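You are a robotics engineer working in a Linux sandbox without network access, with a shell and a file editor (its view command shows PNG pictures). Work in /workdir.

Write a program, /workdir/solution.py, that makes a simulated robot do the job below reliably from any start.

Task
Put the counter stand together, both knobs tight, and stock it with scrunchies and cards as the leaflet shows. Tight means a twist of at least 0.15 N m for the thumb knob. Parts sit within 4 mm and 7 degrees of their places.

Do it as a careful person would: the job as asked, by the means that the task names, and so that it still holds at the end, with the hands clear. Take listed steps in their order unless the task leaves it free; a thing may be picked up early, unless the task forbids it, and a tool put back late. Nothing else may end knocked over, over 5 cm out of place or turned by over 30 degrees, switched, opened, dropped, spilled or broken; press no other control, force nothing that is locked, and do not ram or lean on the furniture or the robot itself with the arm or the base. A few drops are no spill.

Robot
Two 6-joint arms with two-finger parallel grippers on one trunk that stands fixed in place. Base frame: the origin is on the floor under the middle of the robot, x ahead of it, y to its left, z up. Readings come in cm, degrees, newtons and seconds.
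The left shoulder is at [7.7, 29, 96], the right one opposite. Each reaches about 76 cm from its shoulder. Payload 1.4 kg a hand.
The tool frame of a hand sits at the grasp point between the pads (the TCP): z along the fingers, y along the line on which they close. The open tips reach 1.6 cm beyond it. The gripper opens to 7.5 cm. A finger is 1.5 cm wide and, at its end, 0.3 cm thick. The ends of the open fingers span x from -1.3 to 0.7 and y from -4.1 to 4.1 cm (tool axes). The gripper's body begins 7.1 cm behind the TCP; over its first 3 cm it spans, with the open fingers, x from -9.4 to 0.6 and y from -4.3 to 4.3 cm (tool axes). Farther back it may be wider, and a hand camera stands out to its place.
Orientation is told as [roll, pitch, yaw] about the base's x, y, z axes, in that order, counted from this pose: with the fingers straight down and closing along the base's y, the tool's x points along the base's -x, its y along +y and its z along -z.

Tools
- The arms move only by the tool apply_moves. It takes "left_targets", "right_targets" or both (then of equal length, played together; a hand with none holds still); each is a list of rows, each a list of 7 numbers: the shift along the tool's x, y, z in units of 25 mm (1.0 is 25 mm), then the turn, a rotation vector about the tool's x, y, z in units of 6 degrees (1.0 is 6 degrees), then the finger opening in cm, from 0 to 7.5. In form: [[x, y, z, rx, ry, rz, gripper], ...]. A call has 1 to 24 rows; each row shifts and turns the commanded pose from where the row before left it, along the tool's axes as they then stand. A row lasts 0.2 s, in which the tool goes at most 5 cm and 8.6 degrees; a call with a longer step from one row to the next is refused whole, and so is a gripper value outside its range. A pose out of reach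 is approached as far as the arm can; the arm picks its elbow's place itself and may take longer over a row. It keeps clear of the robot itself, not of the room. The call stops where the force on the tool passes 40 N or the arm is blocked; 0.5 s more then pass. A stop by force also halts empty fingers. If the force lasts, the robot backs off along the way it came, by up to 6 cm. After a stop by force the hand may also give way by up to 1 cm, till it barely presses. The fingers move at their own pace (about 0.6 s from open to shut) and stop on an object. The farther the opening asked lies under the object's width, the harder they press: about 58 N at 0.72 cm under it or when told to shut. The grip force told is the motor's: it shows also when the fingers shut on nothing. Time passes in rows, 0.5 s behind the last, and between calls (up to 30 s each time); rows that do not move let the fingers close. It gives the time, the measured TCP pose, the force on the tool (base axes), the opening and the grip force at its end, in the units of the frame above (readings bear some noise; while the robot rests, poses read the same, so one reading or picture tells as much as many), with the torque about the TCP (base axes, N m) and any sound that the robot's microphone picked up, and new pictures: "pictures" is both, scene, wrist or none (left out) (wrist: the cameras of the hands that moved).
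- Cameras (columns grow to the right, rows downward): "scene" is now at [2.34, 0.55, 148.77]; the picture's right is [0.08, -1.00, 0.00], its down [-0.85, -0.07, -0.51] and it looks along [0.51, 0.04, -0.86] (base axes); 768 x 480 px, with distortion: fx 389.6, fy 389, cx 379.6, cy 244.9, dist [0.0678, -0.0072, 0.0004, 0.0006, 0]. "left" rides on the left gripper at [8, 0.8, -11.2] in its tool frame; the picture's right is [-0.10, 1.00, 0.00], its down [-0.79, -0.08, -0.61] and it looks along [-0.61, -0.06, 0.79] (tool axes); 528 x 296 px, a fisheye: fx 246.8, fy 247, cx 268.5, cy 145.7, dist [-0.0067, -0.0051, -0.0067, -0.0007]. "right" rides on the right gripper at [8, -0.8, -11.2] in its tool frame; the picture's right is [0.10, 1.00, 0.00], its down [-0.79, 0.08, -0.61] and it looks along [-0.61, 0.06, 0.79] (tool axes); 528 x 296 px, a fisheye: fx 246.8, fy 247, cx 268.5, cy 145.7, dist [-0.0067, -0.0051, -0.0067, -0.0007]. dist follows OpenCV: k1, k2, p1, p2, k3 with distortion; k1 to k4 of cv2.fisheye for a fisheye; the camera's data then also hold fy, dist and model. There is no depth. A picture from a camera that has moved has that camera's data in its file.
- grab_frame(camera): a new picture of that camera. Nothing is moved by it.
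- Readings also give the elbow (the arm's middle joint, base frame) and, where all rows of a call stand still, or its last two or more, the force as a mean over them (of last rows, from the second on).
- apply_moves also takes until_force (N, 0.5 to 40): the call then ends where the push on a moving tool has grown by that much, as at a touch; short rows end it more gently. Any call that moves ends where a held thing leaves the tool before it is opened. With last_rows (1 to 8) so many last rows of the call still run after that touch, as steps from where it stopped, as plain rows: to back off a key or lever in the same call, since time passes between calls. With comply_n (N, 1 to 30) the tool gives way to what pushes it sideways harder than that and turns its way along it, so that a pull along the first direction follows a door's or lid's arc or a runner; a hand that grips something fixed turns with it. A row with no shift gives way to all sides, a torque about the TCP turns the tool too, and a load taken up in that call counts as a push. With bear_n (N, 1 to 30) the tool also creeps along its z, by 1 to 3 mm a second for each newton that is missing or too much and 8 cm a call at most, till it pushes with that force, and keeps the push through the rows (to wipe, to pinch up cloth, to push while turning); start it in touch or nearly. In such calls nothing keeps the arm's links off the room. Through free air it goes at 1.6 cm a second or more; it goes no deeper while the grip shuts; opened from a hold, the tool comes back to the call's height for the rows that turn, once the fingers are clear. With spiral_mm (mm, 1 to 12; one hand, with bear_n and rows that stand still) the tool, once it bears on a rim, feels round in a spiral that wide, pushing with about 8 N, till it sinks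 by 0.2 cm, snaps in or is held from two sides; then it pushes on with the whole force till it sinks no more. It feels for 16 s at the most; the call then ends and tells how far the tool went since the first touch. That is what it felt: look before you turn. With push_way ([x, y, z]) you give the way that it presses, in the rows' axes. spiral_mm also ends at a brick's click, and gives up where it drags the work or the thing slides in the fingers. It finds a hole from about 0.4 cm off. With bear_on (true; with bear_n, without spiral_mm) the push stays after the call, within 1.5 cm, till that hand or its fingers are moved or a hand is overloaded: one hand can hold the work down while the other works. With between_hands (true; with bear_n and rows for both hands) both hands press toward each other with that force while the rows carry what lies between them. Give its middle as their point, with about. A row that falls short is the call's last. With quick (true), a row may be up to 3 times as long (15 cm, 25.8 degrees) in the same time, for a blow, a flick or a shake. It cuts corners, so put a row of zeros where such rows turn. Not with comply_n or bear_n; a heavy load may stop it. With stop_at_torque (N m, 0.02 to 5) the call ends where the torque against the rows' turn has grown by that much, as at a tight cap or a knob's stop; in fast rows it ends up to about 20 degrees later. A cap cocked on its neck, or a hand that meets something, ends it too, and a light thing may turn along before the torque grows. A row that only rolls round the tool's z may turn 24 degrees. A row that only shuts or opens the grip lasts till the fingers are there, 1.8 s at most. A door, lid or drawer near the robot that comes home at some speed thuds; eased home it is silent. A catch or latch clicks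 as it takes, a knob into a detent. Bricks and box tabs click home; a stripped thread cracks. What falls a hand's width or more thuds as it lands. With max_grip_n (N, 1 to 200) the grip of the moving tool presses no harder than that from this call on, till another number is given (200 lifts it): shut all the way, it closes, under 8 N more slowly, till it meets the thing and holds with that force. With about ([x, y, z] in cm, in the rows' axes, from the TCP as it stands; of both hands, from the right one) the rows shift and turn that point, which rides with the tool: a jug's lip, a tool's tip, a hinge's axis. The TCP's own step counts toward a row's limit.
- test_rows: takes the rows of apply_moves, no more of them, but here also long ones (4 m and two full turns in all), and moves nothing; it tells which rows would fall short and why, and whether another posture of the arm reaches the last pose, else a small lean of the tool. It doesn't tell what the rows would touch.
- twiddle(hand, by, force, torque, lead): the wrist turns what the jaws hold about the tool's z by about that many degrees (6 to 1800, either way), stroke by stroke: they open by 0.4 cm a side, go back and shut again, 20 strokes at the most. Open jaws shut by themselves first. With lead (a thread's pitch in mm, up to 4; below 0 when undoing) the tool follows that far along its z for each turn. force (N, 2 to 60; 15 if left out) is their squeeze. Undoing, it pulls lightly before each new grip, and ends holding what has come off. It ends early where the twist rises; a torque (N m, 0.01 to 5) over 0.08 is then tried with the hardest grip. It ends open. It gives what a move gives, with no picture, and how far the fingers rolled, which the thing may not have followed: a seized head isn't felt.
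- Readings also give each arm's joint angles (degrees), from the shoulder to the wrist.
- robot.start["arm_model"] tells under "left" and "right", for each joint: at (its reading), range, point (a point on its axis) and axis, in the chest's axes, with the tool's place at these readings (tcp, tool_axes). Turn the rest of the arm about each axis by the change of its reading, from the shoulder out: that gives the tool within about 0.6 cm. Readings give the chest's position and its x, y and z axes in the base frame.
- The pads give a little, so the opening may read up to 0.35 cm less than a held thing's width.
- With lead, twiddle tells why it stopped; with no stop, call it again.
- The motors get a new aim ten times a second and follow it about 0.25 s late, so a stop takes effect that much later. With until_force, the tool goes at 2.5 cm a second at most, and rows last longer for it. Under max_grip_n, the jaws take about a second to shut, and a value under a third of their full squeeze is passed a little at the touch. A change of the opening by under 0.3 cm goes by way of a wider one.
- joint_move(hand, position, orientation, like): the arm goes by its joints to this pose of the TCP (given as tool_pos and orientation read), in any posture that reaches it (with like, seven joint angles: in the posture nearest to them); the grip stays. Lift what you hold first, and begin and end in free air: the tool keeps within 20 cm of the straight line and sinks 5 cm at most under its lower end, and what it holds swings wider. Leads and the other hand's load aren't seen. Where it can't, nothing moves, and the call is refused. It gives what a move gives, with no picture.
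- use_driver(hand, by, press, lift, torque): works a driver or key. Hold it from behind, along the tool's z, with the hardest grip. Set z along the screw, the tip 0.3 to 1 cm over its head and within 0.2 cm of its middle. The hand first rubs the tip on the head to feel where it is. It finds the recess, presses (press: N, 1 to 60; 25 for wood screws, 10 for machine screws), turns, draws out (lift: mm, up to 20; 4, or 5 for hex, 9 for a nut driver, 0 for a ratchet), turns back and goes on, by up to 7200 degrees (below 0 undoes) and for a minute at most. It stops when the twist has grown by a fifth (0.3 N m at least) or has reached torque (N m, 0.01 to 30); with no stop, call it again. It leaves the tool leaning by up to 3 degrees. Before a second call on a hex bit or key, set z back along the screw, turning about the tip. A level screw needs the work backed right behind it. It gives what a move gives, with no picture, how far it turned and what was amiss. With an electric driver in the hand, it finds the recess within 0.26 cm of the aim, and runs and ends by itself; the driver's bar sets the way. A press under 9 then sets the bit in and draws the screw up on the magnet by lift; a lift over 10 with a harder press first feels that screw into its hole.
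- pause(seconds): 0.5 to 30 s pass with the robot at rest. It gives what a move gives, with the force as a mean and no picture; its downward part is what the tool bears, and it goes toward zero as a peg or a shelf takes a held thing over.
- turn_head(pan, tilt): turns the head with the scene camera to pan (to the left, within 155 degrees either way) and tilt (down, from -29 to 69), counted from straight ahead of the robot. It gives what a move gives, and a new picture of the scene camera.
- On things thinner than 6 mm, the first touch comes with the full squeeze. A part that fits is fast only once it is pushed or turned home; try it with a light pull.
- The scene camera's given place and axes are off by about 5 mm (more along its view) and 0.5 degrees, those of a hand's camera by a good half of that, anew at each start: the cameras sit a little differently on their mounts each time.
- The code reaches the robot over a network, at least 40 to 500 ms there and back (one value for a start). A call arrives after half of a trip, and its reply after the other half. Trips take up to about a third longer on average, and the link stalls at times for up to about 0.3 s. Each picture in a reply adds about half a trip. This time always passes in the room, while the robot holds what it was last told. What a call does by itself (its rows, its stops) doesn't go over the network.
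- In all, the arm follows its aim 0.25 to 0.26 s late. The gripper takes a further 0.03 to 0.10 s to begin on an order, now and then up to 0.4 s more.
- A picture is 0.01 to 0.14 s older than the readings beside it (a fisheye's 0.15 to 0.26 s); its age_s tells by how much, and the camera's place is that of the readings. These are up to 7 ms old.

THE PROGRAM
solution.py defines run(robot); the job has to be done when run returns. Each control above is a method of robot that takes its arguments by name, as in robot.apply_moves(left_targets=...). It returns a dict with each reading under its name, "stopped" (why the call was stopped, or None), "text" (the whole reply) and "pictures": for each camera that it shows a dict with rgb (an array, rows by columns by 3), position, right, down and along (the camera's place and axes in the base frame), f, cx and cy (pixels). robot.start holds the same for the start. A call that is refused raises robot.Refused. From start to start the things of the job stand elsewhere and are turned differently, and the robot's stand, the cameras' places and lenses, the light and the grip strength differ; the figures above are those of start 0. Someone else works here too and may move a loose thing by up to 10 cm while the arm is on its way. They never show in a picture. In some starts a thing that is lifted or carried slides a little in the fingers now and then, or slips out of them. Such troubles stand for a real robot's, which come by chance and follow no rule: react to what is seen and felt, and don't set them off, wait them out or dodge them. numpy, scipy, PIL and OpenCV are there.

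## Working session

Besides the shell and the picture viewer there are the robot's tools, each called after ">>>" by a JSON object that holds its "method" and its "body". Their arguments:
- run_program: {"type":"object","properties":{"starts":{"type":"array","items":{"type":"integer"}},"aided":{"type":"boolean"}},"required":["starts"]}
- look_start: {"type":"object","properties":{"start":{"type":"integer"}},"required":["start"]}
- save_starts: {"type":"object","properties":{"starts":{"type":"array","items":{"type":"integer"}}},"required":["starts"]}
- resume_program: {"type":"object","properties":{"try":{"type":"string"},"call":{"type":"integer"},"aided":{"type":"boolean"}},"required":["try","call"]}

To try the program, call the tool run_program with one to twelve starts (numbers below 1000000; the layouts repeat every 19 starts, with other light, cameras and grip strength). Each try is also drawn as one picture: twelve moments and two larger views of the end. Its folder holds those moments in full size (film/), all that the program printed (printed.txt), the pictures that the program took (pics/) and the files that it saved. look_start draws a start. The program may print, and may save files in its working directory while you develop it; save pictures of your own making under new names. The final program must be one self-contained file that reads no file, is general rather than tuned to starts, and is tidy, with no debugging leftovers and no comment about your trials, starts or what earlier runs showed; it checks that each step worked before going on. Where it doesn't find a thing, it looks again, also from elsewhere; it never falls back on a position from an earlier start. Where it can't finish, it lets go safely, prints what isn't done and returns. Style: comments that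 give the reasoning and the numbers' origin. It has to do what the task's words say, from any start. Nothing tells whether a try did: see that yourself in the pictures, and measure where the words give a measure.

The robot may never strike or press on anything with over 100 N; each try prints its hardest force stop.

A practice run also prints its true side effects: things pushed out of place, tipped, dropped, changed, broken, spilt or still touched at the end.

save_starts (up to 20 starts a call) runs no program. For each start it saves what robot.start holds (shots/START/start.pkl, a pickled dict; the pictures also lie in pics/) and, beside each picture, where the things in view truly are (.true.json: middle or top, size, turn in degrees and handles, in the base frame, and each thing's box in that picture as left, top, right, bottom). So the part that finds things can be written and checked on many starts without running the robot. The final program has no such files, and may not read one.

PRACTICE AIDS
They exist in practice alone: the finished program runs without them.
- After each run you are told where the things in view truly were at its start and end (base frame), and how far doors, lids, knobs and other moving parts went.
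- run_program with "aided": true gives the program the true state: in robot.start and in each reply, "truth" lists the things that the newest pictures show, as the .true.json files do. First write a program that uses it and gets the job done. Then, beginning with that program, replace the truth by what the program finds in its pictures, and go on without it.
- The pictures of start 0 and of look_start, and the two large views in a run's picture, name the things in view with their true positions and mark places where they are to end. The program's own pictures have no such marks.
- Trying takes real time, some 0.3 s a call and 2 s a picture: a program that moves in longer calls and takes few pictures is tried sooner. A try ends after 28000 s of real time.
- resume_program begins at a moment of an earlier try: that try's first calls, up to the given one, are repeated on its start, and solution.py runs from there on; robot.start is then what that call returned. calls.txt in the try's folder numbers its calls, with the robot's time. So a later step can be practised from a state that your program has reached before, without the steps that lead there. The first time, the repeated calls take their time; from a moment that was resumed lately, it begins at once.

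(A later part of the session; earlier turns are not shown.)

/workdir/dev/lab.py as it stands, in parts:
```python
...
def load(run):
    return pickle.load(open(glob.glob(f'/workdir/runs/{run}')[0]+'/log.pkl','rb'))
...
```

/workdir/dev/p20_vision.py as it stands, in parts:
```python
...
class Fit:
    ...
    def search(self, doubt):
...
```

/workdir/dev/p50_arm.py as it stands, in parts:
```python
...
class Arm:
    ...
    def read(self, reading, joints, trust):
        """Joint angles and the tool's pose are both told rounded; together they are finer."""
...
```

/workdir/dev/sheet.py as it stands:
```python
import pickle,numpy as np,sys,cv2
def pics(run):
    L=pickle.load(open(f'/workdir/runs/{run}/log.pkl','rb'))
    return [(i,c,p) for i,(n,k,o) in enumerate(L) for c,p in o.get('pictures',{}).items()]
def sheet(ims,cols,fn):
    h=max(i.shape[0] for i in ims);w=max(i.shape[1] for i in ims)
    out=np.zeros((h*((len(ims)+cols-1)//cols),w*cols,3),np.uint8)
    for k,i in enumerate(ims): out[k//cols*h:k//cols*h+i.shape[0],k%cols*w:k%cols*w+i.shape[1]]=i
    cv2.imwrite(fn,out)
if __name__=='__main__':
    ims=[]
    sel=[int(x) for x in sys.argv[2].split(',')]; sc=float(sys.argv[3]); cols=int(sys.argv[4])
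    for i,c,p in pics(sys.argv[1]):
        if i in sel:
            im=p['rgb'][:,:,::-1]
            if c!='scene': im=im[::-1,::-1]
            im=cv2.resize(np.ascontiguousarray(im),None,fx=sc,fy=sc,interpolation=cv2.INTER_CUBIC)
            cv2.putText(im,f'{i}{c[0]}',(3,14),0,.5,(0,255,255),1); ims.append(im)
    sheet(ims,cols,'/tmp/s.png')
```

```bash
cd /workdir/dev; cat calls.py; cat lab.py | head -50; python3 - <<'E'
import pickle, numpy as np
np.set_printoptions(precision=2,suppress=True,linewidth=200)
L=pickle.load(open('/workdir/runs/040_start45/log.pkl','rb'))[0]
for e in L:
    if 793<=e[0]<=816:
        o=e[3]
        print(e[0],e[1],o.get('right_joint angles') if isinstance(o,dict) else o, o.get('right_tool_pos') if isinstance(o,dict) else '')
        if e[0] in (797,798,799,801): print(np.array(e[2]['right_targets']))
E
```

```text
from lab import *
run=sys.argv[1].replace('.','_start'); a,b=map(int,sys.argv[2:4])
for n,name,k,o in load(run)[0]:
    if a<=n<=b and isinstance(o,dict) and name=='apply_moves':
        for h in ('left','right'):
            if h+'_targets' in k: print(n,h[0],len(k[h+'_targets']),*[o[h+x] for x in ('_tool_pos','_orientation','_contact_force','_gripper_width')],o['stopped'] or '')
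import sys,pickle,glob,json,time
sys.path.insert(0,'/workdir/dev')
from sheet import sheet
for f in sorted(glob.glob('/workdir/dev/p[0-9][0-9]_*.py')): exec(compile(open(f).read(),f,'exec'))
np.set_printoptions(precision=2,suppress=True,linewidth=200)
def draw(view,items,sc=1.0,label='',crop=None):
    im=cv2.resize(view.rgb[:,:,::-1].astype(np.uint8),None,fx=sc,fy=sc,interpolation=cv2.INTER_CUBIC)
    for shape,at,col in items:
        o=Outline(view,shape,at,Shape())
        for p in o.pixels:
            x,y=np.rint((p+.5)*sc-.5).astype(int); im[y:y+1+(sc>2),x:x+1+(sc>2)]=col
    if crop is not None:
        (x,y),w,h=crop; im=cv2.getRectSubPix(im,(int(w*sc),int(h*sc)),(float(x*sc),float(y*sc)))
    if view.fisheye: im=im[::-1,::-1]
    im=np.ascontiguousarray(im); cv2.putText(im,label,(3,14),0,.5,(0,255,255),1)
    return im
def true_pose(t):
    n=t['name'];c=np.array(t['centre'])
    if 'upright' in n: return pose(c)@turn(EZ,t['yaw']+180)@turn(EY,90)@shift(z=-8.6)
    return shift(c[0],c[1],t['foot_top_z'][0])@turn(EZ,t['yaw']+90)
def rect(v,T,xs,ys,ppc,label=''):
    """picture of the plane z=0 of frame T; x to the right, y up; grid ticks each cm"""
    X,Y=np.meshgrid(np.arange(xs[0],xs[1],1/ppc),np.arange(ys[1],ys[0],-1/ppc))
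    im=cv2.remap(v.rgb,v.project(put(T,np.dstack([X,Y,0*X]))).astype(np.float32),None,cv2.INTER_CUBIC).clip(0,255).astype(np.uint8)[:,:,::-1].copy()
    for x in range(int(np.ceil(xs[0])),int(xs[1])+1):
        for y in range(int(np.ceil(ys[0])),int(ys[1])+1):
            cv2.circle(im,(int(round((x-xs[0])*ppc)),int(round((ys[1]-y)*ppc))),2 if x%5==0 and y%5==0 else 1,(0,0,255) if x==0 or y==0 else (255,0,0),-1)
    cv2.putText(im,label,(3,14),0,.5,(0,255,255),1)
    return im
def load(run):
    return pickle.load(open(glob.glob(f'/workdir/runs/{run}')[0]+'/log.pkl','rb'))
def reading(o,h):
    return pose(o[h+'_tool_pos'],Rotation.from_euler('xyz',o[h+'_orientation'],degrees=True).as_matrix())@tool_axes(0)
def track(L,h):
    """yields n, commanded poses of the call, reading"""
    aim=None
    for n,name,k,o in L:
        if not isinstance(o,dict): continue
        if name=='joint_move' and k['hand']==h:
            aim=pose(k['position'],Rotation.from_euler('xyz',k['orientation'],degrees=True).as_matrix())@tool_axes(0); yield n,[aim],reading(o,h),o
        elif name=='apply_moves' and h+'_targets' in k and aim is not None:
            A=[]
            for r in k[h+'_targets']:
                aim=moved(aim,np.r_[np.array(r[:3])*2.5,np.array(r[3:6])*6*DEG]); A.append(aim)
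            yield n,A,reading(o,h),o
class Fake:
    Refused=Exception
def ck(run,n,robot=None):
    class U(pickle.Unpickler):
        def persistent_load(s,i): return robot if i=='robot' else globals()[i]
793 grab_frame None None
794 apply_moves [-16.7, 60.7, 0.0, 49.9, 58.9, 42.7, -84.4] [60.03, -36.56, 84.28]
795 grab_frame None None
796 apply_moves [-16.7, 68.6, 0.0, 32.1, 68.7, 40.8, -84.1] [61.76, -36.54, 85.7]
797 apply_moves [-16.8, 71.9, 0.0, 34.8, 68.8, 41.4, -84.5] [60.0, -36.32, 81.19]
[[-0.57 -0.06 -0.22  0.09 -0.06 -0.21  2.2 ]
 [ 0.   -0.   -0.    0.    0.    0.    2.2 ]
 [ 0.57  0.04  0.22 -0.04  0.1   0.07  2.2 ]
 [ 0.34  0.03  0.14 -0.02  0.06  0.04  2.2 ]
 [ 0.22  0.02  0.09 -0.02  0.04  0.03  2.2 ]
 [ 0.12  0.01  0.05 -0.01  0.02  0.01  2.2 ]
 [ 0.    0.    0.    0.    0.    0.    2.2 ]]
798 apply_moves [-17.0, 71.3, 0.0, 34.9, 66.2, 41.9, -84.4] [61.06, -36.94, 81.74]
[[-1.38 -0.33 -0.71  0.27 -0.18 -0.32  2.2 ]
 [ 0.    0.    0.    0.    0.    0.    2.2 ]
 [ 0.57  0.05  0.22 -0.04  0.1   0.07  2.2 ]
 [ 0.34  0.04  0.14 -0.02  0.06  0.04  2.2 ]
 [ 0.22  0.03  0.09 -0.02  0.04  0.03  2.2 ]
 [ 0.12  0.02  0.05 -0.01  0.02  0.01  2.2 ]
 [ 0.    0.   -0.    0.    0.    0.    2.2 ]]
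799 apply_moves [-17.0, 70.5, 0.0, 34.6, 67.3, 42.1, -84.2] [60.96, -36.89, 82.61]
[[-1.3   0.01 -0.56 -0.02 -0.22 -0.04  2.2 ]
 [ 0.    0.    0.    0.    0.    0.    2.2 ]
 [ 0.57  0.04  0.22 -0.04  0.1   0.07  2.2 ]
 [ 0.34  0.03  0.14 -0.02  0.06  0.04  2.2 ]
 [ 0.22  0.02  0.09 -0.02  0.04  0.03  2.2 ]
 [ 0.12  0.01  0.05 -0.01  0.02  0.01  2.2 ]
 [ 0.    0.    0.    0.    0.    0.    2.2 ]]
800 grab_frame None None
801 apply_moves [-16.8, 71.5, 0.0, 34.1, 66.7, 42.0, -84.3] [61.12, -36.81, 81.95]
[[-0.85 -0.17 -0.5   0.15 -0.03 -0.16  2.2 ]
 [-0.14 -0.   -0.12 -0.   -0.    0.    2.2 ]
 [-0.07  0.03 -0.06 -0.03  0.    0.03  2.2 ]
 [ 0.02  0.06  0.02 -0.07  0.01  0.08  2.2 ]
 [-0.01  0.05 -0.   -0.06  0.01  0.06  2.2 ]
 [ 0.   -0.    0.    0.    0.    0.    2.2 ]]
802 joint_move [-16.8, 72.2, 0.0, 33.8, 67.0, 42.0, -84.3] [60.98, -36.74, 81.46]
803 apply_moves [-39.8, -7.7, 0.0, 99.9, 69.6, 69.5, -63.3] [29.58, -46.84, 103.44]
804 grab_frame None None
805 apply_moves [-16.6, 61.5, 0.0, 51.2, 57.0, 41.6, -85.8] [60.15, -36.26, 83.31]
806 grab_frame None None
807 apply_moves [-15.6, 49.9, 0.0, 72.9, 35.9, 43.4, -83.6] [60.01, -35.62, 84.09]
808 apply_moves [-15.9, 50.4, 0.0, 75.1, 33.7, 43.3, -83.7] [59.6, -35.8, 82.74]
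809 apply_moves [-15.9, 50.6, 0.0, 74.8, 34.0, 43.7, -83.9] [59.57, -35.84, 82.64]
810 apply_moves [-15.8, 50.7, 0.0, 75.5, 33.5, 43.3, -83.5] [59.38, -35.62, 82.29]
811 grab_frame None None
812 apply_moves [-15.6, 52.2, 0.0, 77.9, 29.7, 43.5, -83.9] [59.08, -35.45, 80.14]
813 apply_moves [-15.6, 52.2, 0.0, 78.0, 29.2, 43.6, -84.0] [59.28, -35.49, 80.2]
814 apply_moves [-15.5, 49.9, 0.0, 76.5, 33.6, 43.6, -83.8] [59.1, -35.34, 82.49]
815 apply_moves [32.9, 26.8, 0.0, 76.5, 43.3, 48.7, -54.4] [42.83, 3.72, 99.75]
816 apply_moves [30.7, 23.8, 0.0, 83.7, 34.2, 42.1, -52.6] [42.86, 3.54, 100.26]
```

```bash
cd /workdir/dev; sed -n 50,90p lab.py; cat tail_dev.py; cat fr.py; ./fr.py -s 1.0 -c 3 040.45:793-811
```

```text
        def persistent_load(s,i): return robot if i=='robot' else globals()[i]
    return U(open(glob.glob(f'/workdir/runs/{run}')[0]+f'/ck{n}.pkl','rb')).load()
def pic(run,n,cam=None):
    d=glob.glob(f'/workdir/runs/{run}')[0]; L=load(run)[0]
    o=[e[3] for e in L if e[0]==n and isinstance(e[3],dict)][0]; cam=cam or list(o['pictures'])[0]
    nums=sorted({int(f.split('/')[-1].split('_')[0]) for f in glob.glob(d+'/pics/*.png')})
    ent=[e[0] for e in L if isinstance(e[3],dict) and e[3].get('pictures')]
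    fn=dict(zip(ent[::-1],nums[::-1]))[n]
    return {**o['pictures'][cam],'rgb':cv2.imread(f'{d}/pics/{fn:03d}_{cam}.png')[:,:,::-1]}
def explain(view,shape,at,cover,sc=4,w=140,h=70,label=''):
    o=Outline(view,shape,at,cover); e=o.edges(2.5); off,tr=e[:2]
    im=cv2.resize(view.rgb[:,:,::-1].astype(np.uint8),None,fx=sc,fy=sc,interpolation=cv2.INTER_CUBIC)
    for i,(p,n,a,t) in enumerate(zip(o.pixels,o.normals,off,tr)):
        P=lambda p: tuple(np.rint((p+.5)*sc-.5).astype(int))
        if t>.15: cv2.line(im,P(p),P(p+a*n),(0,255,255),1)
        cv2.circle(im,P(p),1,(255,0,0) if t>.15 and abs(a)<1.3 else (0,200,0) if len(e)>2 and e[2][i]>.5 else (0,0,255),-1)
    c=(o.pixels.min(0)+o.pixels.max(0))/2
    im=cv2.getRectSubPix(im,(int(w*sc),int(h*sc)),(float(c[0]*sc),float(c[1]*sc)))
    im=np.ascontiguousarray(im[::-1,::-1] if view.fisheye else im); cv2.putText(im,label,(3,14),0,.5,(0,255,255),1)
    return im
def pics(run):
    d=glob.glob(f'/workdir/runs/{run}')[0]; L=load(run)[0]
    nums=sorted({int(f.split('/')[-1].split('_')[0]) for f in glob.glob(d+'/pics/*.png')})
    ent=[e[0] for e in L if isinstance(e[3],dict) and e[3].get('pictures')]
    fn=dict(zip(ent[::-1],nums[::-1]))
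    for n,name,k,o in L:
        if isinstance(o,dict):
            if o.get('pictures'): o={**o,'pictures':{c:{**p,'rgb':cv2.imread(f'{d}/pics/{fn[n]:03d}_{c}.png')[:,:,::-1]} for c,p in o['pictures'].items()}}
            yield n,name,k,o
def surveyed(run):
    it=pics(run); f=Fake(); f.start=next(it)[3]; r=Job(f)
    for n,name,k,o in it:
        for a in r.arms: a.note(o)
        if name=='turn_head': break
    f.turn_head=lambda **k:o
    v=r.turn_head(0,0); r.survey(v); return r,v

# ================= DEV HARNESS (not part of the final file)
import pickle, io, time, traceback, os, sys
np.set_printoptions(precision=2, suppress=True, linewidth=200)
DEV = dict(log=[], obs=[], n=0, t=0.0, out=[], truth={}, dir='.')
def _slim(o):
    o = dict(o)
    if 'pictures' in o: o['pictures'] = {c: {k: v for k, v in p.items() if k != 'rgb'} for c, p in o['pictures'].items()}
    return o
def dbg(*a):
    s = f"[{DEV['n']} {DEV['t']:.0f}s] " + ' '.join(str(round(float(x), 2) if isinstance(x, (float, np.floating)) else x) for x in a)
    if DEV['dir']:
        with open('debug.txt', 'a') as f: f.write(s + '\n')
    else: print(s)
class Rec:
    def __init__(s, robot):
        s.r = robot; s.Refused = robot.Refused; s.start = robot.start; DEV['log'].append((DEV['n'], 'start', {}, _slim(robot.start)))
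        DEV['truth'] = robot.start.get('truth')
    def __getattr__(s, n):
        def f(**k):
            try: o = getattr(s.r, n)(**k)
            except s.Refused as e:
                DEV['log'].append((DEV['n'], n, k, str(e))); dbg('REFUSED', n, str(e)[:300]); raise
            DEV['n'] += 1; DEV['t'] = o.get('t', DEV['t'])
            DEV['log'].append((DEV['n'], n, k, _slim(o)))
            if 'truth' in o: DEV['truth'] = o['truth']
            extra = [l for l in o['text'].split('\n') if not l.startswith(('t:', 'left_', 'right_', 'chest', 'head pan', 'left joints', 'right joints', 'stops so far')) and l.strip()]
            if extra and n not in ('grab_frame', 'turn_head'): dbg('  >', n, ' | '.join(extra)[:600])
            return o
        return f
class _P(pickle.Pickler):
    def persistent_id(s, o):
        if isinstance(o, Rec): return 'robot'
        if isinstance(o, type) and o.__module__ == Rig.__module__ and globals().get(o.__name__) is o: return o.__name__
def checkpoint(rig, label=''):
    if DEV['dir']:
        with open(f"ck{DEV['n']}.pkl", 'wb') as f: _P(f).dump(rig)
    dbg('CHECKPOINT', label)
def restore(fn, robot):
    class U(pickle.Unpickler):
        def persistent_load(s, i): return robot if i == 'robot' else globals()[i]
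    return U(open(fn, 'rb') if isinstance(fn, str) else io.BytesIO(fn)).load()
_obs = Filter.observe
def _observe(self, view, node, shape, cover, *a, **k):
    g = inv(view.camera.at) @ node.at
    fit = _obs(self, view, node, shape, cover, *a, **k)
    px = lambda at: Outline(view, shape, at, fit.cover).pixels.astype(np.float32)
    DEV['obs'].append(dict(n=view.n, cam=view.cam, name=str(node) if isinstance(node, Thing) else 'fingers', guess=px(view.at @ g),
                           fit=px(view.at @ g @ inv(fit.guess) @ fit.at), match=fit.match, due=fit.due, surprise=fit.surprise, good=fit.good,
                           at=node.at, view=view.at, away=twist_to(fit.guess, fit.at)))
    return fit
Filter.observe = _observe
_vi = View.__init__
def _vinit(self, picture):
    _vi(self, picture); self.n = DEV['n']
    self.cam = ([c for c, p in DEV['log'][-1][3].get('pictures', {}).items() if list(p['position']) == list(picture['position'])] + ['?'])[0] if DEV['log'] else '?'
View.__init__ = _vinit
_run = globals().get('run')
def run(robot):
    t0 = time.process_time()
    if 'RESUME' in globals():
        here = list(robot.start.get('left_tool_pos', [0] * 3)) + list(robot.start.get('right_tool_pos', [0] * 3))
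        _, DEV['n'], blob = min(RESUME, key=lambda e: norm(np.subtract(e[0], here)))
    r = Rec(robot)
    try:
        if 'RESUME' in globals():
            import base64, zlib
            job = restore(zlib.decompress(base64.b64decode(blob)), r)
            for t in job.things:
                new = Thing(Filter(), t.kind, t.colour)
                for k, v in vars(new).items():
                    if k in ('shape', 'skin', 'rests', 'middle') or k not in vars(t): setattr(t, k, v)
            hook('restored', job)
            if 'experiment' in globals(): experiment(job)
            else: job.work(); checkpoint(job, 'end'); job.leave()
        elif 'experiment' in globals(): experiment((globals().get('Job') or Rig)(r))
        else: _run(r)
    except Exception:
        dbg(traceback.format_exc()); print(traceback.format_exc()[-500:])
    finally:
        dbg('cpu', time.process_time() - t0)
        if DEV['dir']: pickle.dump((DEV['log'], DEV['obs']), open('log.pkl', 'wb'))
def rel(thing,goal):
    t=twist_to(goal,thing.at); return np.r_[t[:3],t[3:]/DEG]
def tr(name):
    return [(t['centre'],t['foot_top_z'],t['yaw']) for t in DEV['truth'] or [] if name in t['name']]
def hook(name,*a):
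    if 'on_'+name in globals(): globals()['on_'+name](*a)
Arm.stale=np.inf
Job.rack_stood=None
def on_restored(job):
    for p in job.places:
        if 'finished' not in vars(p): p.finished=vars(p).get('fast',False) and p.kind=='knob'; p.seat=p.thing.local if p.thing else p.local
    for a in job.arms:
        if 'way_out' not in vars(a): a.way_out=None
#!/usr/bin/env python3
"""fr.py [-s scale] [-c cols] [-n name] [-w cropw] run:n,n-m ... ; prints the fits of things matching -p"""
from show import *
import argparse
P=argparse.ArgumentParser(); P.add_argument('-s',type=float,default=1); P.add_argument('-c',type=int,default=3); P.add_argument('-n'); P.add_argument('-p'); P.add_argument('-w',type=int,default=160); P.add_argument('x',nargs='+'); A=P.parse_args()
ims=[]
for x in A.x:
    run,sel=x.split(':'); run=run.replace('.','_start'); S=set()
    for s in sel.split(','):
        s=[int(v) for v in s.split('-')]; S|=set(range(s[0],s[-1]+1))
    for im in frames(run,S,A.s,A.n,A.w): cv2.putText(im,run.split('start')[1],(3,30),0,.45,(0,255,255),1); ims.append(im)
    if A.p: print(run,' '.join(f"{b['n']}{b['cam'][0]}:{b['name'].split()[-1][:2]} m{b['match']:.2f} d{b['due']:.0f} s{b['surprise']:.0f}|" for b in pickle.load(open(f'/workdir/runs/{run}/log.pkl','rb'))[1] if b['n'] in S and any(p in b['name'] for p in A.p.split(',')) and b['due']>0))
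sheet(ims,A.c,'/tmp/s.png'); print(len(ims))
6
```

View /tmp/s.png

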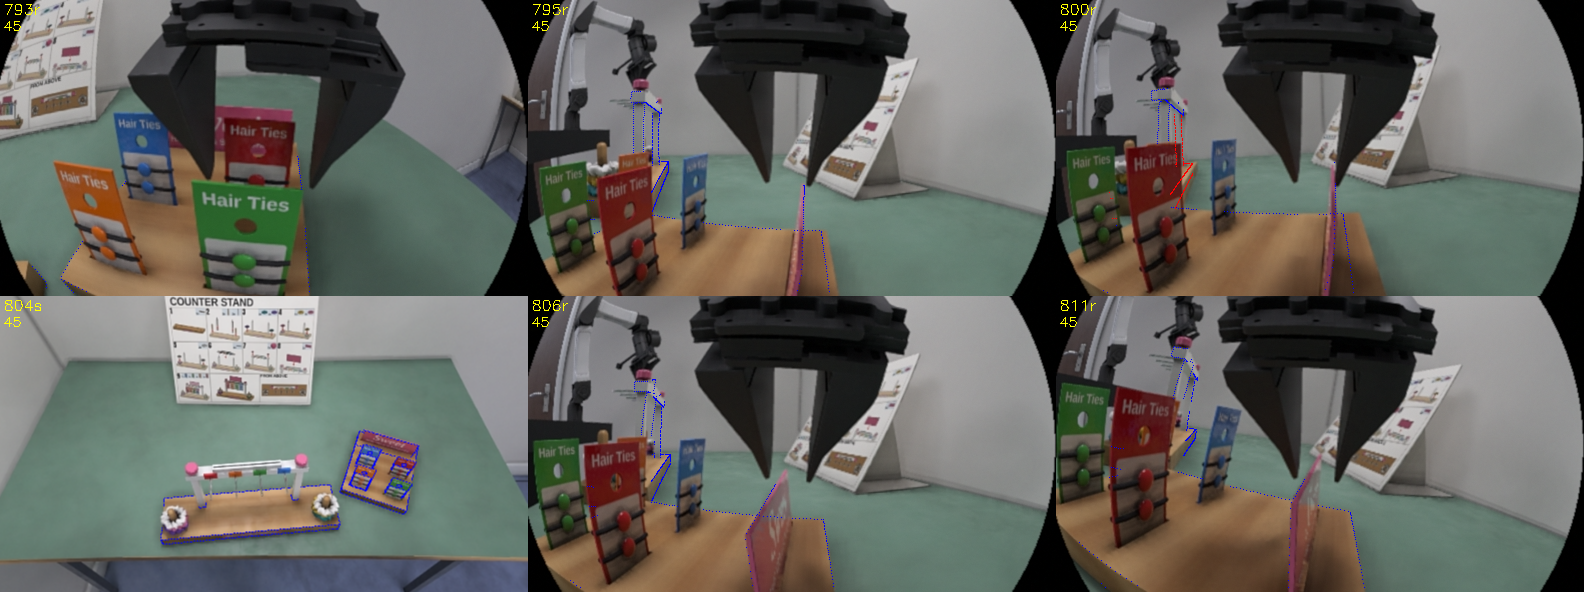

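```bash
cd /workdir/dev; OMP_NUM_THREADS=1 python3 - <<'E'
from lab import *
import re
for d in sorted(glob.glob('/workdir/runs/040_*')+glob.glob('/workdir/runs/038_*')):
    run=d.split('/')[-1]
    txt=open(d+'/debug.txt').read()
    m=re.search(r'\[(\d+) \d+s\] CHECKPOINT presented',txt)
    if not m: continue
    n=int(m.group(1)); L,O=load(run)
    s=[]
    for b in O:
        if n<=b['n']<=n+16 and 'header' in b['name'] and b['due']>0 and b['at'][2,3]<76:
            at=b['at']; s.append(f"{b['n']}:{np.degrees(-np.arcsin(at[2,0])):.1f}")
    el=[e[3]['right_joint angles'][3] for e in L if n<e[0]<=n+8 and isinstance(e[3],dict) and 'right_joint angles' in e[3]]
    print(run,'slid' if 'slid' in txt else '    ',' '.join(s),el)
E
```

```text
038_start31 slid 741:4.2 746:4.7 [48.8, 39.7, 42.7, 41.5, 40.7, 40.0]
038_start32      760:3.2 763:3.3 [55.0, 55.3, 55.9, 56.8, 56.8, 53.8]
038_start34 slid 786:4.9 789:5.3 [44.5, 37.5, 39.3, 39.5, 40.5, 37.2]
038_start35 slid 808:4.0 812:4.3 [95.0, 45.2, 36.4, 38.8, 38.4, 41.5]
038_start36 slid 812:4.3 816:4.6 [91.2, 52.3, 48.6, 49.5, 49.7, 49.4]
038_start37 slid 803:3.6 807:3.9 [48.6, 45.6, 47.7, 47.6, 47.4, 47.5]
038_start38 slid 856:4.6 859:5.3 [53.8, 51.6, 52.4, 53.7, 53.7, 50.3]
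038_start39 slid 786:4.2 790:5.1 [52.9, 47.5, 49.1, 48.3, 48.2, 47.6]
038_start41 slid 781:-2.5 784:-6.2 [52.9, 67.4, 68.8, 76.0, 76.5, 74.5]
038_start42 slid 801:3.0 804:3.3 [120.3, 42.4, 48.4, 49.9, 52.3, 53.2]
040_start40 slid 806:4.4 809:4.8 [49.4, 47.6, 50.1, 49.4, 49.2, 44.3]
040_start43 slid 757:4.3 760:5.1 [101.3, 52.5, 46.7, 47.7, 47.3, 47.3]
040_start44 slid 786:4.3 789:5.2 [116.3, 55.6, 52.6, 54.3, 53.2, 52.9]
040_start45 slid 795:6.7 800:13.5 804:2.4 806:-6.5 [49.9, 32.1, 34.8, 34.9, 34.6, 34.1]
040_start46      764:2.5 767:2.9 [63.3, 66.4, 67.0, 68.4, 68.6, 66.1]
040_start47 slid 811:4.4 814:5.0 [53.9, 49.7, 50.0, 50.5, 50.7, 47.5]
040_start48      782:2.5 786:2.9 [62.5, 63.0, 64.1, 63.8, 64.7, 65.2]
040_start49 slid 773:4.5 776:5.0 [46.8, 43.9, 45.8, 45.1, 44.9, 40.5]
040_start50 slid 763:4.8 768:5.2 773:1.1 [138.5, 47.2, 46.6, 41.3, 41.8, 42.0, 41.5]
040_start51      767:2.5 771:3.0 [54.5, 57.4, 58.2, 59.0, 58.5, 58.1]
040_start52 slid 769:4.2 773:5.3 [102.3, 45.3, 39.3, 40.4, 39.3, 36.5]
040_start53 slid 810:4.6 815:5.3 819:5.3 [52.0, 43.5, 29.8, 33.6, 33.7, 32.7]
```

```bash
cd /workdir/dev; cat p60_rig.py p40_world.py
```

```text
# ---------------------------------------------------------------- looking round

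class Rig:
    """The robot, the things, and what is known of them."""

    def __init__(self, robot):
        self.robot, self.belief, self.arms = robot, Filter(), []
        self.left, self.right = self.arms = [Arm(self, side) for side in ("left", "right")]
        self.head = Node(self.belief, None, np.eye(4), spread(0, 0))
        kit = [("plinth", "wood"), ("rack", "wood"), ("header", "pink")] + [("card", colour) for colour in HOOKS]
        kit += [("rail", "white")] + [("upright", "white")] * 2
        kit += [("scrunchie", colour) for stack in STACKS.values() for colour in stack]
        kit += [("knob", "pink")] * 2 + [("post", "wood")] * 2
        self.things = [Thing(self.belief, *entry) for entry in kit]
        self.plinth, self.rack = self.things[:2]
        self.table, self.room = None, DECK

    def call(self, name, **arguments):
        reply = getattr(self.robot, name)(**arguments)
        for arm in self.arms:
            arm.note(reply)
        return reply

    def move(self, rows, **options):
        """Plays rows for one arm or both. Returns the last reply."""
        count = max(map(len, rows.values()))
        rows = {arm: some + [[0] * 6 + some[-1][6:]] * (count - len(some)) for arm, some in rows.items()}
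        for first in range(0, count, 24):
            reply = self.call("apply_moves", **{arm.side + "_targets": rows[arm][first:first + 24] for arm in rows},
                              **options)
            if reply["stopped"] or "out of reach" in reply["text"]:
                for arm in rows:
                    arm.lose_aim()
                break
        for arm in rows:
            if arm.load and (arm.width < 0.5 * arm.hold.width - 0.2 or "left the tool" in reply["text"]):
                raise self.lose(arm.load, "slipped out")
        return reply

    def picture(self, camera):
        return View(self.call("grab_frame", camera=camera)["pictures"][camera])

    def all(self, kind, state=None):
        return [thing for thing in self.things if thing.kind == kind and state in (None, thing.state)]

    def lose(self, thing, why):
        """Marks a thing as lost. Returns the trouble to raise."""
        thing.fallen, thing.state = thing.fallen or thing.state != "loose" or thing.kind == "post", "lost"
        thing.attach(None, thing.at, spread(0, 0))
        for arm in self.arms:
            arm.load = None if arm.load is thing else arm.load
        return Trouble(f"the {thing} {why}")

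    def other(self, arm):
        return self.right if arm is self.left else self.left

    def nearest(self, thing):
        return min(self.arms, key=lambda arm: norm(thing.centre - arm.linkage.base[:3, 3]))

    def solids(self, but=()):
        """Everything in the room except the arms."""
        return sum((thing.shape.bulk(thing.at) for thing in self.things if thing.state != "lost" and thing not in but),
                   self.room)

    def obstacles(self, arm, but=()):
        return self.solids([arm.load, *but]) + self.other(arm).body()

    def cover(self, thing):
        return self.solids([thing]) + self.left.body() + self.right.body()

    def view(self, arm=None):
        """A new picture from a hand's camera, or from the head's."""
        view = self.picture(arm.side if arm else "scene")
        if arm:  # the camera's told place is a newer reading of the tool
            arm.read(view.at @ inv(arm.bracket), arm.linkage.read, 0.01)
        view.camera = arm.camera if arm else self.head
        view.at = view.camera.at
        return view

    def observe(self, view, thing):
        """Fits a thing where it should be or, failing that, where a push or a slip would put it."""
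        jolt = thing.jolt(0.4, 2) if thing.state == "home" else thing.jolt(0.8, 6)
        # What has slid down in the fingers still matches with its sides; only its ends tell.
        slid = [shift(z=-cm) @ thing.at for cm in np.arange(0.45, 3, 0.45) if thing.state == "held"]
        return self.belief.observe(view, thing, thing.shape, self.cover(thing), thing.rough, jolt, slid)

    def register(self, view, but=()):
        """Pins the camera down on the large things in the picture."""
        for thing in self.things:
            if thing.kind in ("plinth", "rack", "rail", "upright") and thing.state in ("loose", "home") and thing not in but:
                self.observe(view, thing)

    def turn_head(self, pan, tilt):
        view = View(self.call("turn_head", pan=pan, tilt=tilt)["pictures"]["scene"])
        self.head.attach(None, view.at, spread((0.5, 0.5, 0.7), 0.5))
        view.camera = self.head
        return view

    def park(self, arm):
        """Out to the side, where the arm hides nothing on the table."""
        target = shift(27, 46 * arm.sign, 102) @ tool_axes(-20 * arm.sign, 24)
        if norm(arm.at[:3, 3] - target[:3, 3]) > 3:
            arm.travel(target, right_of_way=False)

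    def locate(self, view, thing):
        """Searches a whole picture for a lost thing."""
        cover = self.cover(thing)
        if thing.kind in ("card", "header") and self.rack.state != "lost":
            for slot in CARD_SLOTS if thing.kind == "card" else [HEADER_SLOT]:
                top = [(0, y, 2 * thing.middle[2] - down) for y in (-1.6, -1, 1, 1.6) for down in (0.5, 1.5, 2.5)]
                hue = np.median(sample(view.chroma, view.project(put(self.rack.at @ slot, top))[None])[0], 0)
                if thing.kind == "header" or thing.colour == min(HOOKS, key=lambda colour: off_colour(hue, colour)):
                    thing.attach(self.rack, slot, spread((0.1, 0.1, 0.03), (0.3, 2, 0.5)))
                    if self.observe(view, thing).match > (0.5 if thing.fallen else 0.2):
                        thing.state = "loose"
                        return
        fit = Plan(view, cover, self.table).find(thing)
        for base in (self.plinth, self.rack) if thing.fallen else ():  # it may have landed on them
            x, y, top = base.shape.corners().max(0) + (3, 3, 0)
            fit = fit or Plan(view, cover, box(None, (-x, x), (-y, y), (-9, 9)).placed(base.at), TABLE + top).find(thing)
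        if fit:
            thing.attach(None, fit.at, thing.sliding(fit.at, 1.0, 2))
            if self.observe(view, thing).good:
                thing.state = "loose"

    def survey(self, view):
        """Checks in a picture from the head that each loose thing is still there; seeks the others."""
        if self.table is None:
            self.table, wall = find_table(view)
            self.room = DECK + wall + find_leaflet(view, self.table)
        for thing in self.things:
            if thing.state == "loose":
                fit = self.observe(view, thing)
                if fit.due > 5 and not fit.good:
                    thing.state = "lost"
        for thing in self.things:
            if thing.state == "lost":
                self.locate(view, thing)

    def study(self, thing):
        """Looks from three sides how a thing lies. One view does not tell whether it leans on something."""
        arm, views = self.nearest(thing), [self.view()]
        thing.loosen(thing.sliding(thing.at, 1, 3, 1, 0.1 if thing.kind == "knob" else 8))
        there = self.observe(views[0], thing).good
        while len(views) < 3 and self.watch(arm, [thing.centre], views[-1]):
            views.append(self.view(arm))
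            self.register(views[-1], [thing])
            there |= self.observe(views[-1], thing).good
        if not there:
            thing.fallen = True
            raise self.lose(thing, "does not lie as expected")
        if thing.kind == "knob" and len(views) == 3:  # nearly a ball in outline, so all its ways to lie are tried
            cover, centre = self.solids([thing]), thing.centre
            guesses = [pose(centre) @ turn(EZ, yaw) @ pose(axes=lying[:3, :3]) @ pose(-thing.middle)
                       for lying in thing.rests for yaw in (range(0, 360, 20) if lying[0, 2] > 0.1 else [0])]
            scores = [np.mean([Fit(view, thing.shape, at, thing.sliding(at, 0.2, 4, 0.2), cover).match for view in views[-2:]])
                      + 0.05 * at[2, 2] for at in guesses]
            at = guesses[np.argmax(scores)]
            dbg('scores', (np.array(scores) * 100).round().astype(int))
            thing.attach(None, at, thing.sliding(at, 0.3, 5, 0.2))
        dbg('fallen', thing, thing.centre, thing.at[:3, 2], tr(thing.kind))

    def calibrate(self, arm):
        """Looks at the fingers and the plinth from postures that differ in every joint."""
        for yaw, tilt, roll, aside, opening in ((0, 15, 0, 8, 7.5), (-20, 40, -45, 6, 4), (-80, 10, 0, 2, 7.5),
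                                                (-50, 35, 40, 6, 7.5)):
            for nearer in range(0, 30, 4):
                target = (pose(self.plinth.centre + (-8 - nearer, aside * arm.sign, 0))
                          @ tool_axes(yaw * arm.sign, tilt, roll * arm.sign) @ shift(9, 0, -18))
                joints = arm.joints_for(target[None])
                if arm.leeway(joints)[0] > 5 and arm.clearance(joints, self.obstacles(arm), WIDE)[0] > 3:
                    arm.travel(target, opening)
                    view = self.view(arm)
                    self.belief.observe(view, arm.tool, arm.fingers(), Shape())
                    # At first the camera may be 40 px off; only all things together cannot be mistaken.
                    everything = sum((thing.shape.placed(inv(self.plinth.at) @ thing.at)
                                      for thing in self.things if thing.state == "loose"), Shape())
                    self.belief.observe(view, self.plinth, everything, arm.body(), 0.15)
                    self.register(view)
                    break

    def watch(self, arm, points, camera):
        """Has a hand look at some points, from near by and across another camera's view. Returns it, if it can."""
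        middle = np.mean(points, 0)
        sight = unit((-0.4, 0, 0.92))  # in tool axes: just past the fingertips
        tools = np.array([pose(middle) @ tool_axes(yaw, tilt) @ pose(-arm.camera.local[:3, 3] - away * sight)
                          for yaw in range(-120, 121, 15) for tilt in (0, 15, 30, 42, 54)
                          for away in (20, 24, 29, 35, 43)] + [arm.at])
        joints = arm.joints_for(tools)
        eyes = (tools @ arm.camera.local)[:, :3, 3]
        across = norm(np.cross(unit(eyes - middle), unit(camera.at[:3, 3] - middle)))
        cost = norm(eyes - middle) / (across + 0.3)
        cost[-1] *= 0.75  # staying put is preferred
        obstacles = self.obstacles(arm)
        for i in np.argsort(cost):
            rays = unit(put(inv(tools[i] @ arm.camera.local), points))
            if arm.leeway(joints[i]) < 3 or rays[:, 2].min() < 0.75 or abs(rays[:, 1] + 0.25).max() > 0.22:
                continue
            if (arm.clearance(joints[i:i + 1], obstacles, WIDE)[0] > 2.5
                    and arm.apart(joints[i:i + 1])[0] > 7
                    and obstacles.entry(eyes[i], np.array(points)).min() > 0.93):
                if i < len(tools) - 1:
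                    arm.travel(tools[i], WIDE, right_of_way=False)
                return [arm]
        return []
# ---------------------------------------------------------------- what is where
# One Kalman filter holds the poses of all things together with the errors of the arms
# and cameras. Every outline that is fitted in any picture improves them all, so the
# arms calibrate themselves, and two cameras on one part give its pose in depth too.

class Filter:
    def __init__(self):
        self.nodes = []
        self.doubt = np.zeros((240, 240))

    def enrol(self, node, doubt):
        """Gives a node six places in the state, and returns them."""
        slot = slice(6 * len(self.nodes), 6 * len(self.nodes) + 6)
        self.nodes.append((node, slot))
        self.doubt[slot, slot] = doubt
        return slot

    def observe(self, view, node, shape, cover, rough=0.0, jolt=None, starts=()):
        """Fits the node's shape in the view and, if it is there, learns from that.

        `jolt` is the covariance of a move that the node may have made unnoticed, perhaps to one
        of `starts`. It is believed only where that matches clearly better.
        """
        view.at, guess = view.camera.at, node.at
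        rates = node.rates() - twist_map(inv(view.at) @ guess) @ view.camera.rates()
        # Blur and shading shift a whole outline by some tenths of a millimetre, and swell it
        # by as much, which looks like being nearer.
        size, eye = norm(np.ptp(shape.corners(), axis=0)), np.r_[(inv(guess) @ view.at)[:3, 3], 0, 0, 0]
        bias = 0.001 * norm(eye) + rough / 3
        doubt = (rates @ self.doubt @ rates.T + spread(bias, 1.5 * bias / size / DEG)
                 + np.outer(eye, eye) * (0.004 * norm(eye) / size) ** 2)
        fit = Fit(view, shape, guess, doubt, cover, rough)
        if jolt is not None and fit.due > 5 and (not fit.good or starts and fit.match < 0.85):
            other = Fit(view, shape, guess, doubt + jolt, cover, rough, starts)
            if other.good and (not starts or fit.surprise > 30 or other.match > fit.match + 0.15):
                fit, doubt = other, doubt + jolt
                node.loosen(jolt)
        if fit.good:
            gain = self.doubt @ rates.T @ fit.stiffness
            self.doubt -= gain @ (doubt - fit.doubt) @ gain.T
            self.doubt = (self.doubt + self.doubt.T) / 2
            for each, slot in self.nodes:
                each.nudge(gain[slot] @ twist_to(guess, fit.at))
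            view.at = view.camera.at
        return fit


class Node:
    """A frame of uncertain pose `local` on a parent frame, or in the room."""

    def __init__(self, belief, parent, local, doubt):
        self.belief, self.parent, self.local = belief, parent, local
        self.slot = belief.enrol(self, doubt)

    @property
    def at(self):
        return self.parent.at @ self.local if self.parent else self.local

    def rates(self):
        """The frame's twist for a unit change of each number of the state."""
        out = twist_map(self.local) @ self.parent.rates() if self.parent else np.zeros((6, len(self.belief.doubt)))
        out[:, self.slot] += np.eye(6)
        return out

    def nudge(self, twist):
        self.local = moved(self.local, twist)

    def loosen(self, doubt, keep=1.0):
        self.belief.doubt[self.slot] *= keep
        self.belief.doubt[:, self.slot] *= keep
        self.belief.doubt[self.slot, self.slot] += doubt

    def attach(self, parent, local, doubt):
        self.parent, self.local = parent, local
        self.loosen(doubt, keep=0.0)


class Numbers:
    """Six plain unknowns of the filter."""

    def __init__(self, belief, values, deviations):
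        self.values = np.array(values, float)
        self.slot = belief.enrol(self, np.diag(np.square(deviations)))

    def nudge(self, change):
        self.values += change


def level_spread(at, cm, degrees, up=0.02, tilt=0.1):
    """Covariance for a pose that may slide and turn on a level surface."""
    axes = twist_map(pose(axes=at[:3, :3]))
    return axes @ spread((cm, cm, up), (tilt, tilt, degrees)) @ axes.T


class Thing(Node):
    """A part. Its state is "lost", "loose" (on the table or in the rack), "held" or "home"."""

    def __init__(self, belief, kind, colour):
        super().__init__(belief, None, np.eye(4), spread(0, 0))
        self.kind, self.colour, self.state, self.fallen = kind, colour, "lost", False
        self.shape, self.rests = KINDS[kind][0](colour), KINDS[kind][1]
        self.middle = self.shape.solids[0][1].min(0) + np.ptp(self.shape.solids[0][1], axis=0) / 2
        self.rough = 0.2 if kind == "scrunchie" else 0.0
        self.round = kind in ("post", "scrunchie", "knob")
        skin = np.r_[self.shape.corners(), self.shape.pieces[:, 0]]
        self.skin = skin[np.unique(np.rint(skin / 1.5), axis=0, return_index=True)[1]]

    def __str__(self):
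        return f"{self.colour} {self.kind}"

    @property
    def centre(self):
        return put(self.at, self.middle)

    def sliding(self, at, cm, degrees, up=0.02, tilt=0.1):
        """level_spread about the thing's middle; a round thing's spin does not matter."""
        back = twist_map(shift(*-self.middle))
        doubt = back @ level_spread(at, cm, degrees, up, tilt) @ back.T
        if self.round:
            doubt[5] = doubt[:, 5] = 0
        return doubt + spread(0, 0)

    def jolt(self, cm, degrees):
        """Covariance of a move that the thing is free to make."""
        if self.state == "held":  # it slides and swings in the plane of the pads
            doubt = twist_map(self.local) @ spread((cm, 0.02, cm), (0.3, degrees, 0.3)) @ twist_map(self.local).T
        elif self.parent:
            doubt = spread(cm / 2, degrees)
        else:
            return self.sliding(self.at, cm, degrees)
        if self.round:
            doubt[5] = doubt[:, 5] = 0
        return doubt + spread(0, 0)


class Plan:
    """A view laid flat on the table, CELL cm to a cell, to search for things from scratch."""

    CELL = 0.4
    GRID = np.dstack(np.meshgrid(np.arange(12, 88, CELL), np.arange(-76, 86, CELL)))

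    def __init__(self, view, cover, table, level=TABLE):
        self.view, self.cover, self.level = view, cover, level
        self.on_table = table.gap(np.insert(self.GRID, 2, level, 2).reshape(-1, 3)).reshape(self.GRID.shape[:2]) < -1.5
        self.unknown = view.hidden.copy()
        coarse = np.dstack(np.meshgrid(*(np.arange(0.5, n, 2) for n in view.hidden.shape[::-1])))
        eye = view.at[:3, 3]
        ground = view.on_level(coarse, level + 0.3)
        covered = np.zeros(coarse.shape[:2], np.uint8)
        rays = unit(ground - eye)
        for planes, corners in cover.solids:
            towards = unit(corners.mean(0) - eye)
            near = rays @ towards >= (unit(corners - eye) @ towards).min()
            covered[near] |= Shape(solids=[(planes, corners)]).entry(eye, ground[near]) < 1
        self.unknown |= cv2.dilate(cv2.resize(covered, self.unknown.shape[::-1]), disc(1))
        self.levels = {}

    def flat(self, image, height):
        if height not in self.levels:
            self.levels[height] = self.view.project(np.insert(self.GRID, 2, self.level + height, 2))
        # The top of a tall thing may show in front of a thing that is already known.
        unsure = np.maximum(0.35, 0.8 * image * (height > 3))
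        return sample(np.where(self.unknown, unsure, image), self.levels[height])

    def candidates(self, thing, lying, count):
        """Poses at which the thing's footprint is of its colour and the rim round it is not."""
        corners = put(lying, thing.shape.solids[0][1])
        middle, top = put(lying, thing.middle) * (1, 1, 0), corners[:, 2].max()
        # What shows the colour at all heights of the thing is its footprint, free of parallax.
        image = self.view.colour(thing.colour)
        if thing.kind in ("rack", "card"):
            image = (image + 1 - self.view.colour("table")) / 2
        heights = ((0.4, 0.6) if thing.kind in ("scrunchie", "knob") else (0.6, 1.0) if thing.colour == "white"
                   else (0.18, 0.5, 0.85))
        print_ = np.min([self.flat(image, round(top * part, 1)) for part in heights], 0)
        radius = int(norm((corners - middle)[:, :2]).max() / self.CELL) + 5
        yaws = [0] if thing.round and lying[2, 2] > 0.5 else range(-90, 90, 5)
        scores = []
        for yaw in yaws:
            outline = put(turn(EZ, yaw), corners - middle)[:, :2] / self.CELL + radius
            inner = np.zeros((2 * radius + 1,) * 2, np.float32)
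            cv2.fillConvexPoly(inner, cv2.convexHull(np.rint(outline * 16).astype(np.int32)), 1, shift=4)
            rim = cv2.dilate(inner, disc(3)) - cv2.dilate(inner, disc(1))
            if thing.rough:  # a ring: its hole counts as rim
                cv2.circle(inner, (radius, radius), 3, 0, -1)
                cv2.circle(rim, (radius, radius), 2, 4, -1)
            inner = cv2.GaussianBlur(inner, (3, 3), 0) ** 4
            scores.append(cv2.filter2D(print_, -1, inner / inner.sum() - rim / rim.sum()))
        best = np.max(scores, 0) * self.on_table
        for _ in range(count):
            cell = np.unravel_index(best.argmax(), best.shape)
            if best[cell] < 0.28:
                return
            yaw = yaws[np.argmax([score[cell] for score in scores])]
            for flip in (0,) if len(yaws) == 1 or thing.kind == "rack" else (0, 180):
                yield best[cell], shift(*self.GRID[cell], self.level) @ turn(EZ, yaw + flip) @ shift(*-middle) @ lying
            best[norm(self.GRID - self.GRID[cell]) < radius * self.CELL / 2] = 0

    def find(self, thing):
        """The best fit of the thing anywhere on the table, or None."""
        found = []
        for rank, lying in enumerate(thing.rests if thing.fallen else thing.rests[:1]):
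            for score, guess in self.candidates(thing, lying, 4):
                doubt = thing.sliding(guess, 0.6, 2, tilt=6 if thing.fallen else 0.1)
                fit = Fit(self.view, thing.shape, guess, doubt, self.cover, thing.rough)
                if fit.match > 0.5 and fit.due > 5 and self.cover.gap(put(fit.at, [thing.middle]))[0] > 0:
                    found.append((score + fit.match + 0.3 * (end_evidence(self.view, thing, fit.at) - rank), fit))
        return max(found, key=lambda pair: pair[0])[1] if found else None


def end_evidence(view, thing, at):
    """How much the marks that tell a thing's ends apart speak for this pose, from 0 to 1."""
    def look(image, points):
        return sample(image, view.project(put(at, points))[None])[0]

    if thing.kind == "upright":  # the stud is darker than what lies beside it
        light = look(view.light, [(0, y, z) for y in (0, -0.9, 0.9) for z in (15.9, 16.3, 16.7)])
        return np.clip((light[3:].mean() - light[:3].mean()) / 0.3, 0, 1)
    if thing.kind == "rail":
        return np.mean([look(view.colour(label), [(-1.1, y + dy, RAIL_TOP) for dy in (-0.6, 0, 0.6)]).max()
                        for label, y in HOOKS.items()])
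    if thing.kind == "plinth":
        return look(view.colour("dark"), [(x, side * y, PLINTH_TOP) for x, y in (SQUARE_SOCKET, ROUND_SOCKET)
                                          for side in (-1, 1)]).mean()
    return 0.0


def largest_patch(mask):
    _, labels, stats, _ = cv2.connectedComponentsWithStats(mask.astype(np.uint8))
    return labels == 1 + stats[1:, 4].argmax() if len(stats) > 1 else labels > 0


def find_table(view):
    """The space over the table top, and the wall that runs close along its left edge."""
    green = cv2.morphologyEx((view.colour("table") > 0.7).astype(np.uint8), cv2.MORPH_OPEN, disc(2))
    green &= largest_patch(cv2.dilate(green, disc(15)))  # things may cut the green in two
    points = view.on_level(np.argwhere(green)[::3, ::-1], TABLE)
    bounds = {yaw: np.percentile(put(turn(EZ, -yaw), points), [0.2, 99.8], axis=0).T for yaw in range(-12, 13)}
    yaw = min(bounds, key=lambda yaw: np.ptp(bounds[yaw][0]))
    xs, ys = bounds[yaw][0] - (0, 4), bounds[yaw][1]  # the strip along the back wall is out of reach anyway
    return [box(None, *sides, (0, 200)).placed(turn(EZ, yaw)) for sides in ((xs, ys), ((-50, 150), (ys[1], 200)))]


def find_leaflet(view, table):
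    """A solid round the leaflet: the widest pale patch on the table, leaning back from its foot."""
    plan = Plan(view, Shape(), table)
    pale = (view.light > view.table_light - 0.1) & (norm(view.chroma - np.float32((0.21, 0.06))) < 0.11)
    pale = cv2.morphologyEx((plan.flat(pale.astype(np.float32), 0) > 0.5).astype(np.uint8), cv2.MORPH_CLOSE, disc(2))
    points = plan.GRID[largest_patch(pale * plan.on_table)]
    foot = cv2.convexHull(points[points[:, 0] < points[:, 0].min() + 12].astype(np.float32))[:, 0]
    foot = cv2.approxPolyDP(foot, 0.5, True)[:, 0]
    # It is 28 cm high and leans back by more than 12 cm.
    return solid(None, [(x + back, y, TABLE + up) for x, y in foot for back, up in ((0, 0), (12, 28), (20, 0))])
```

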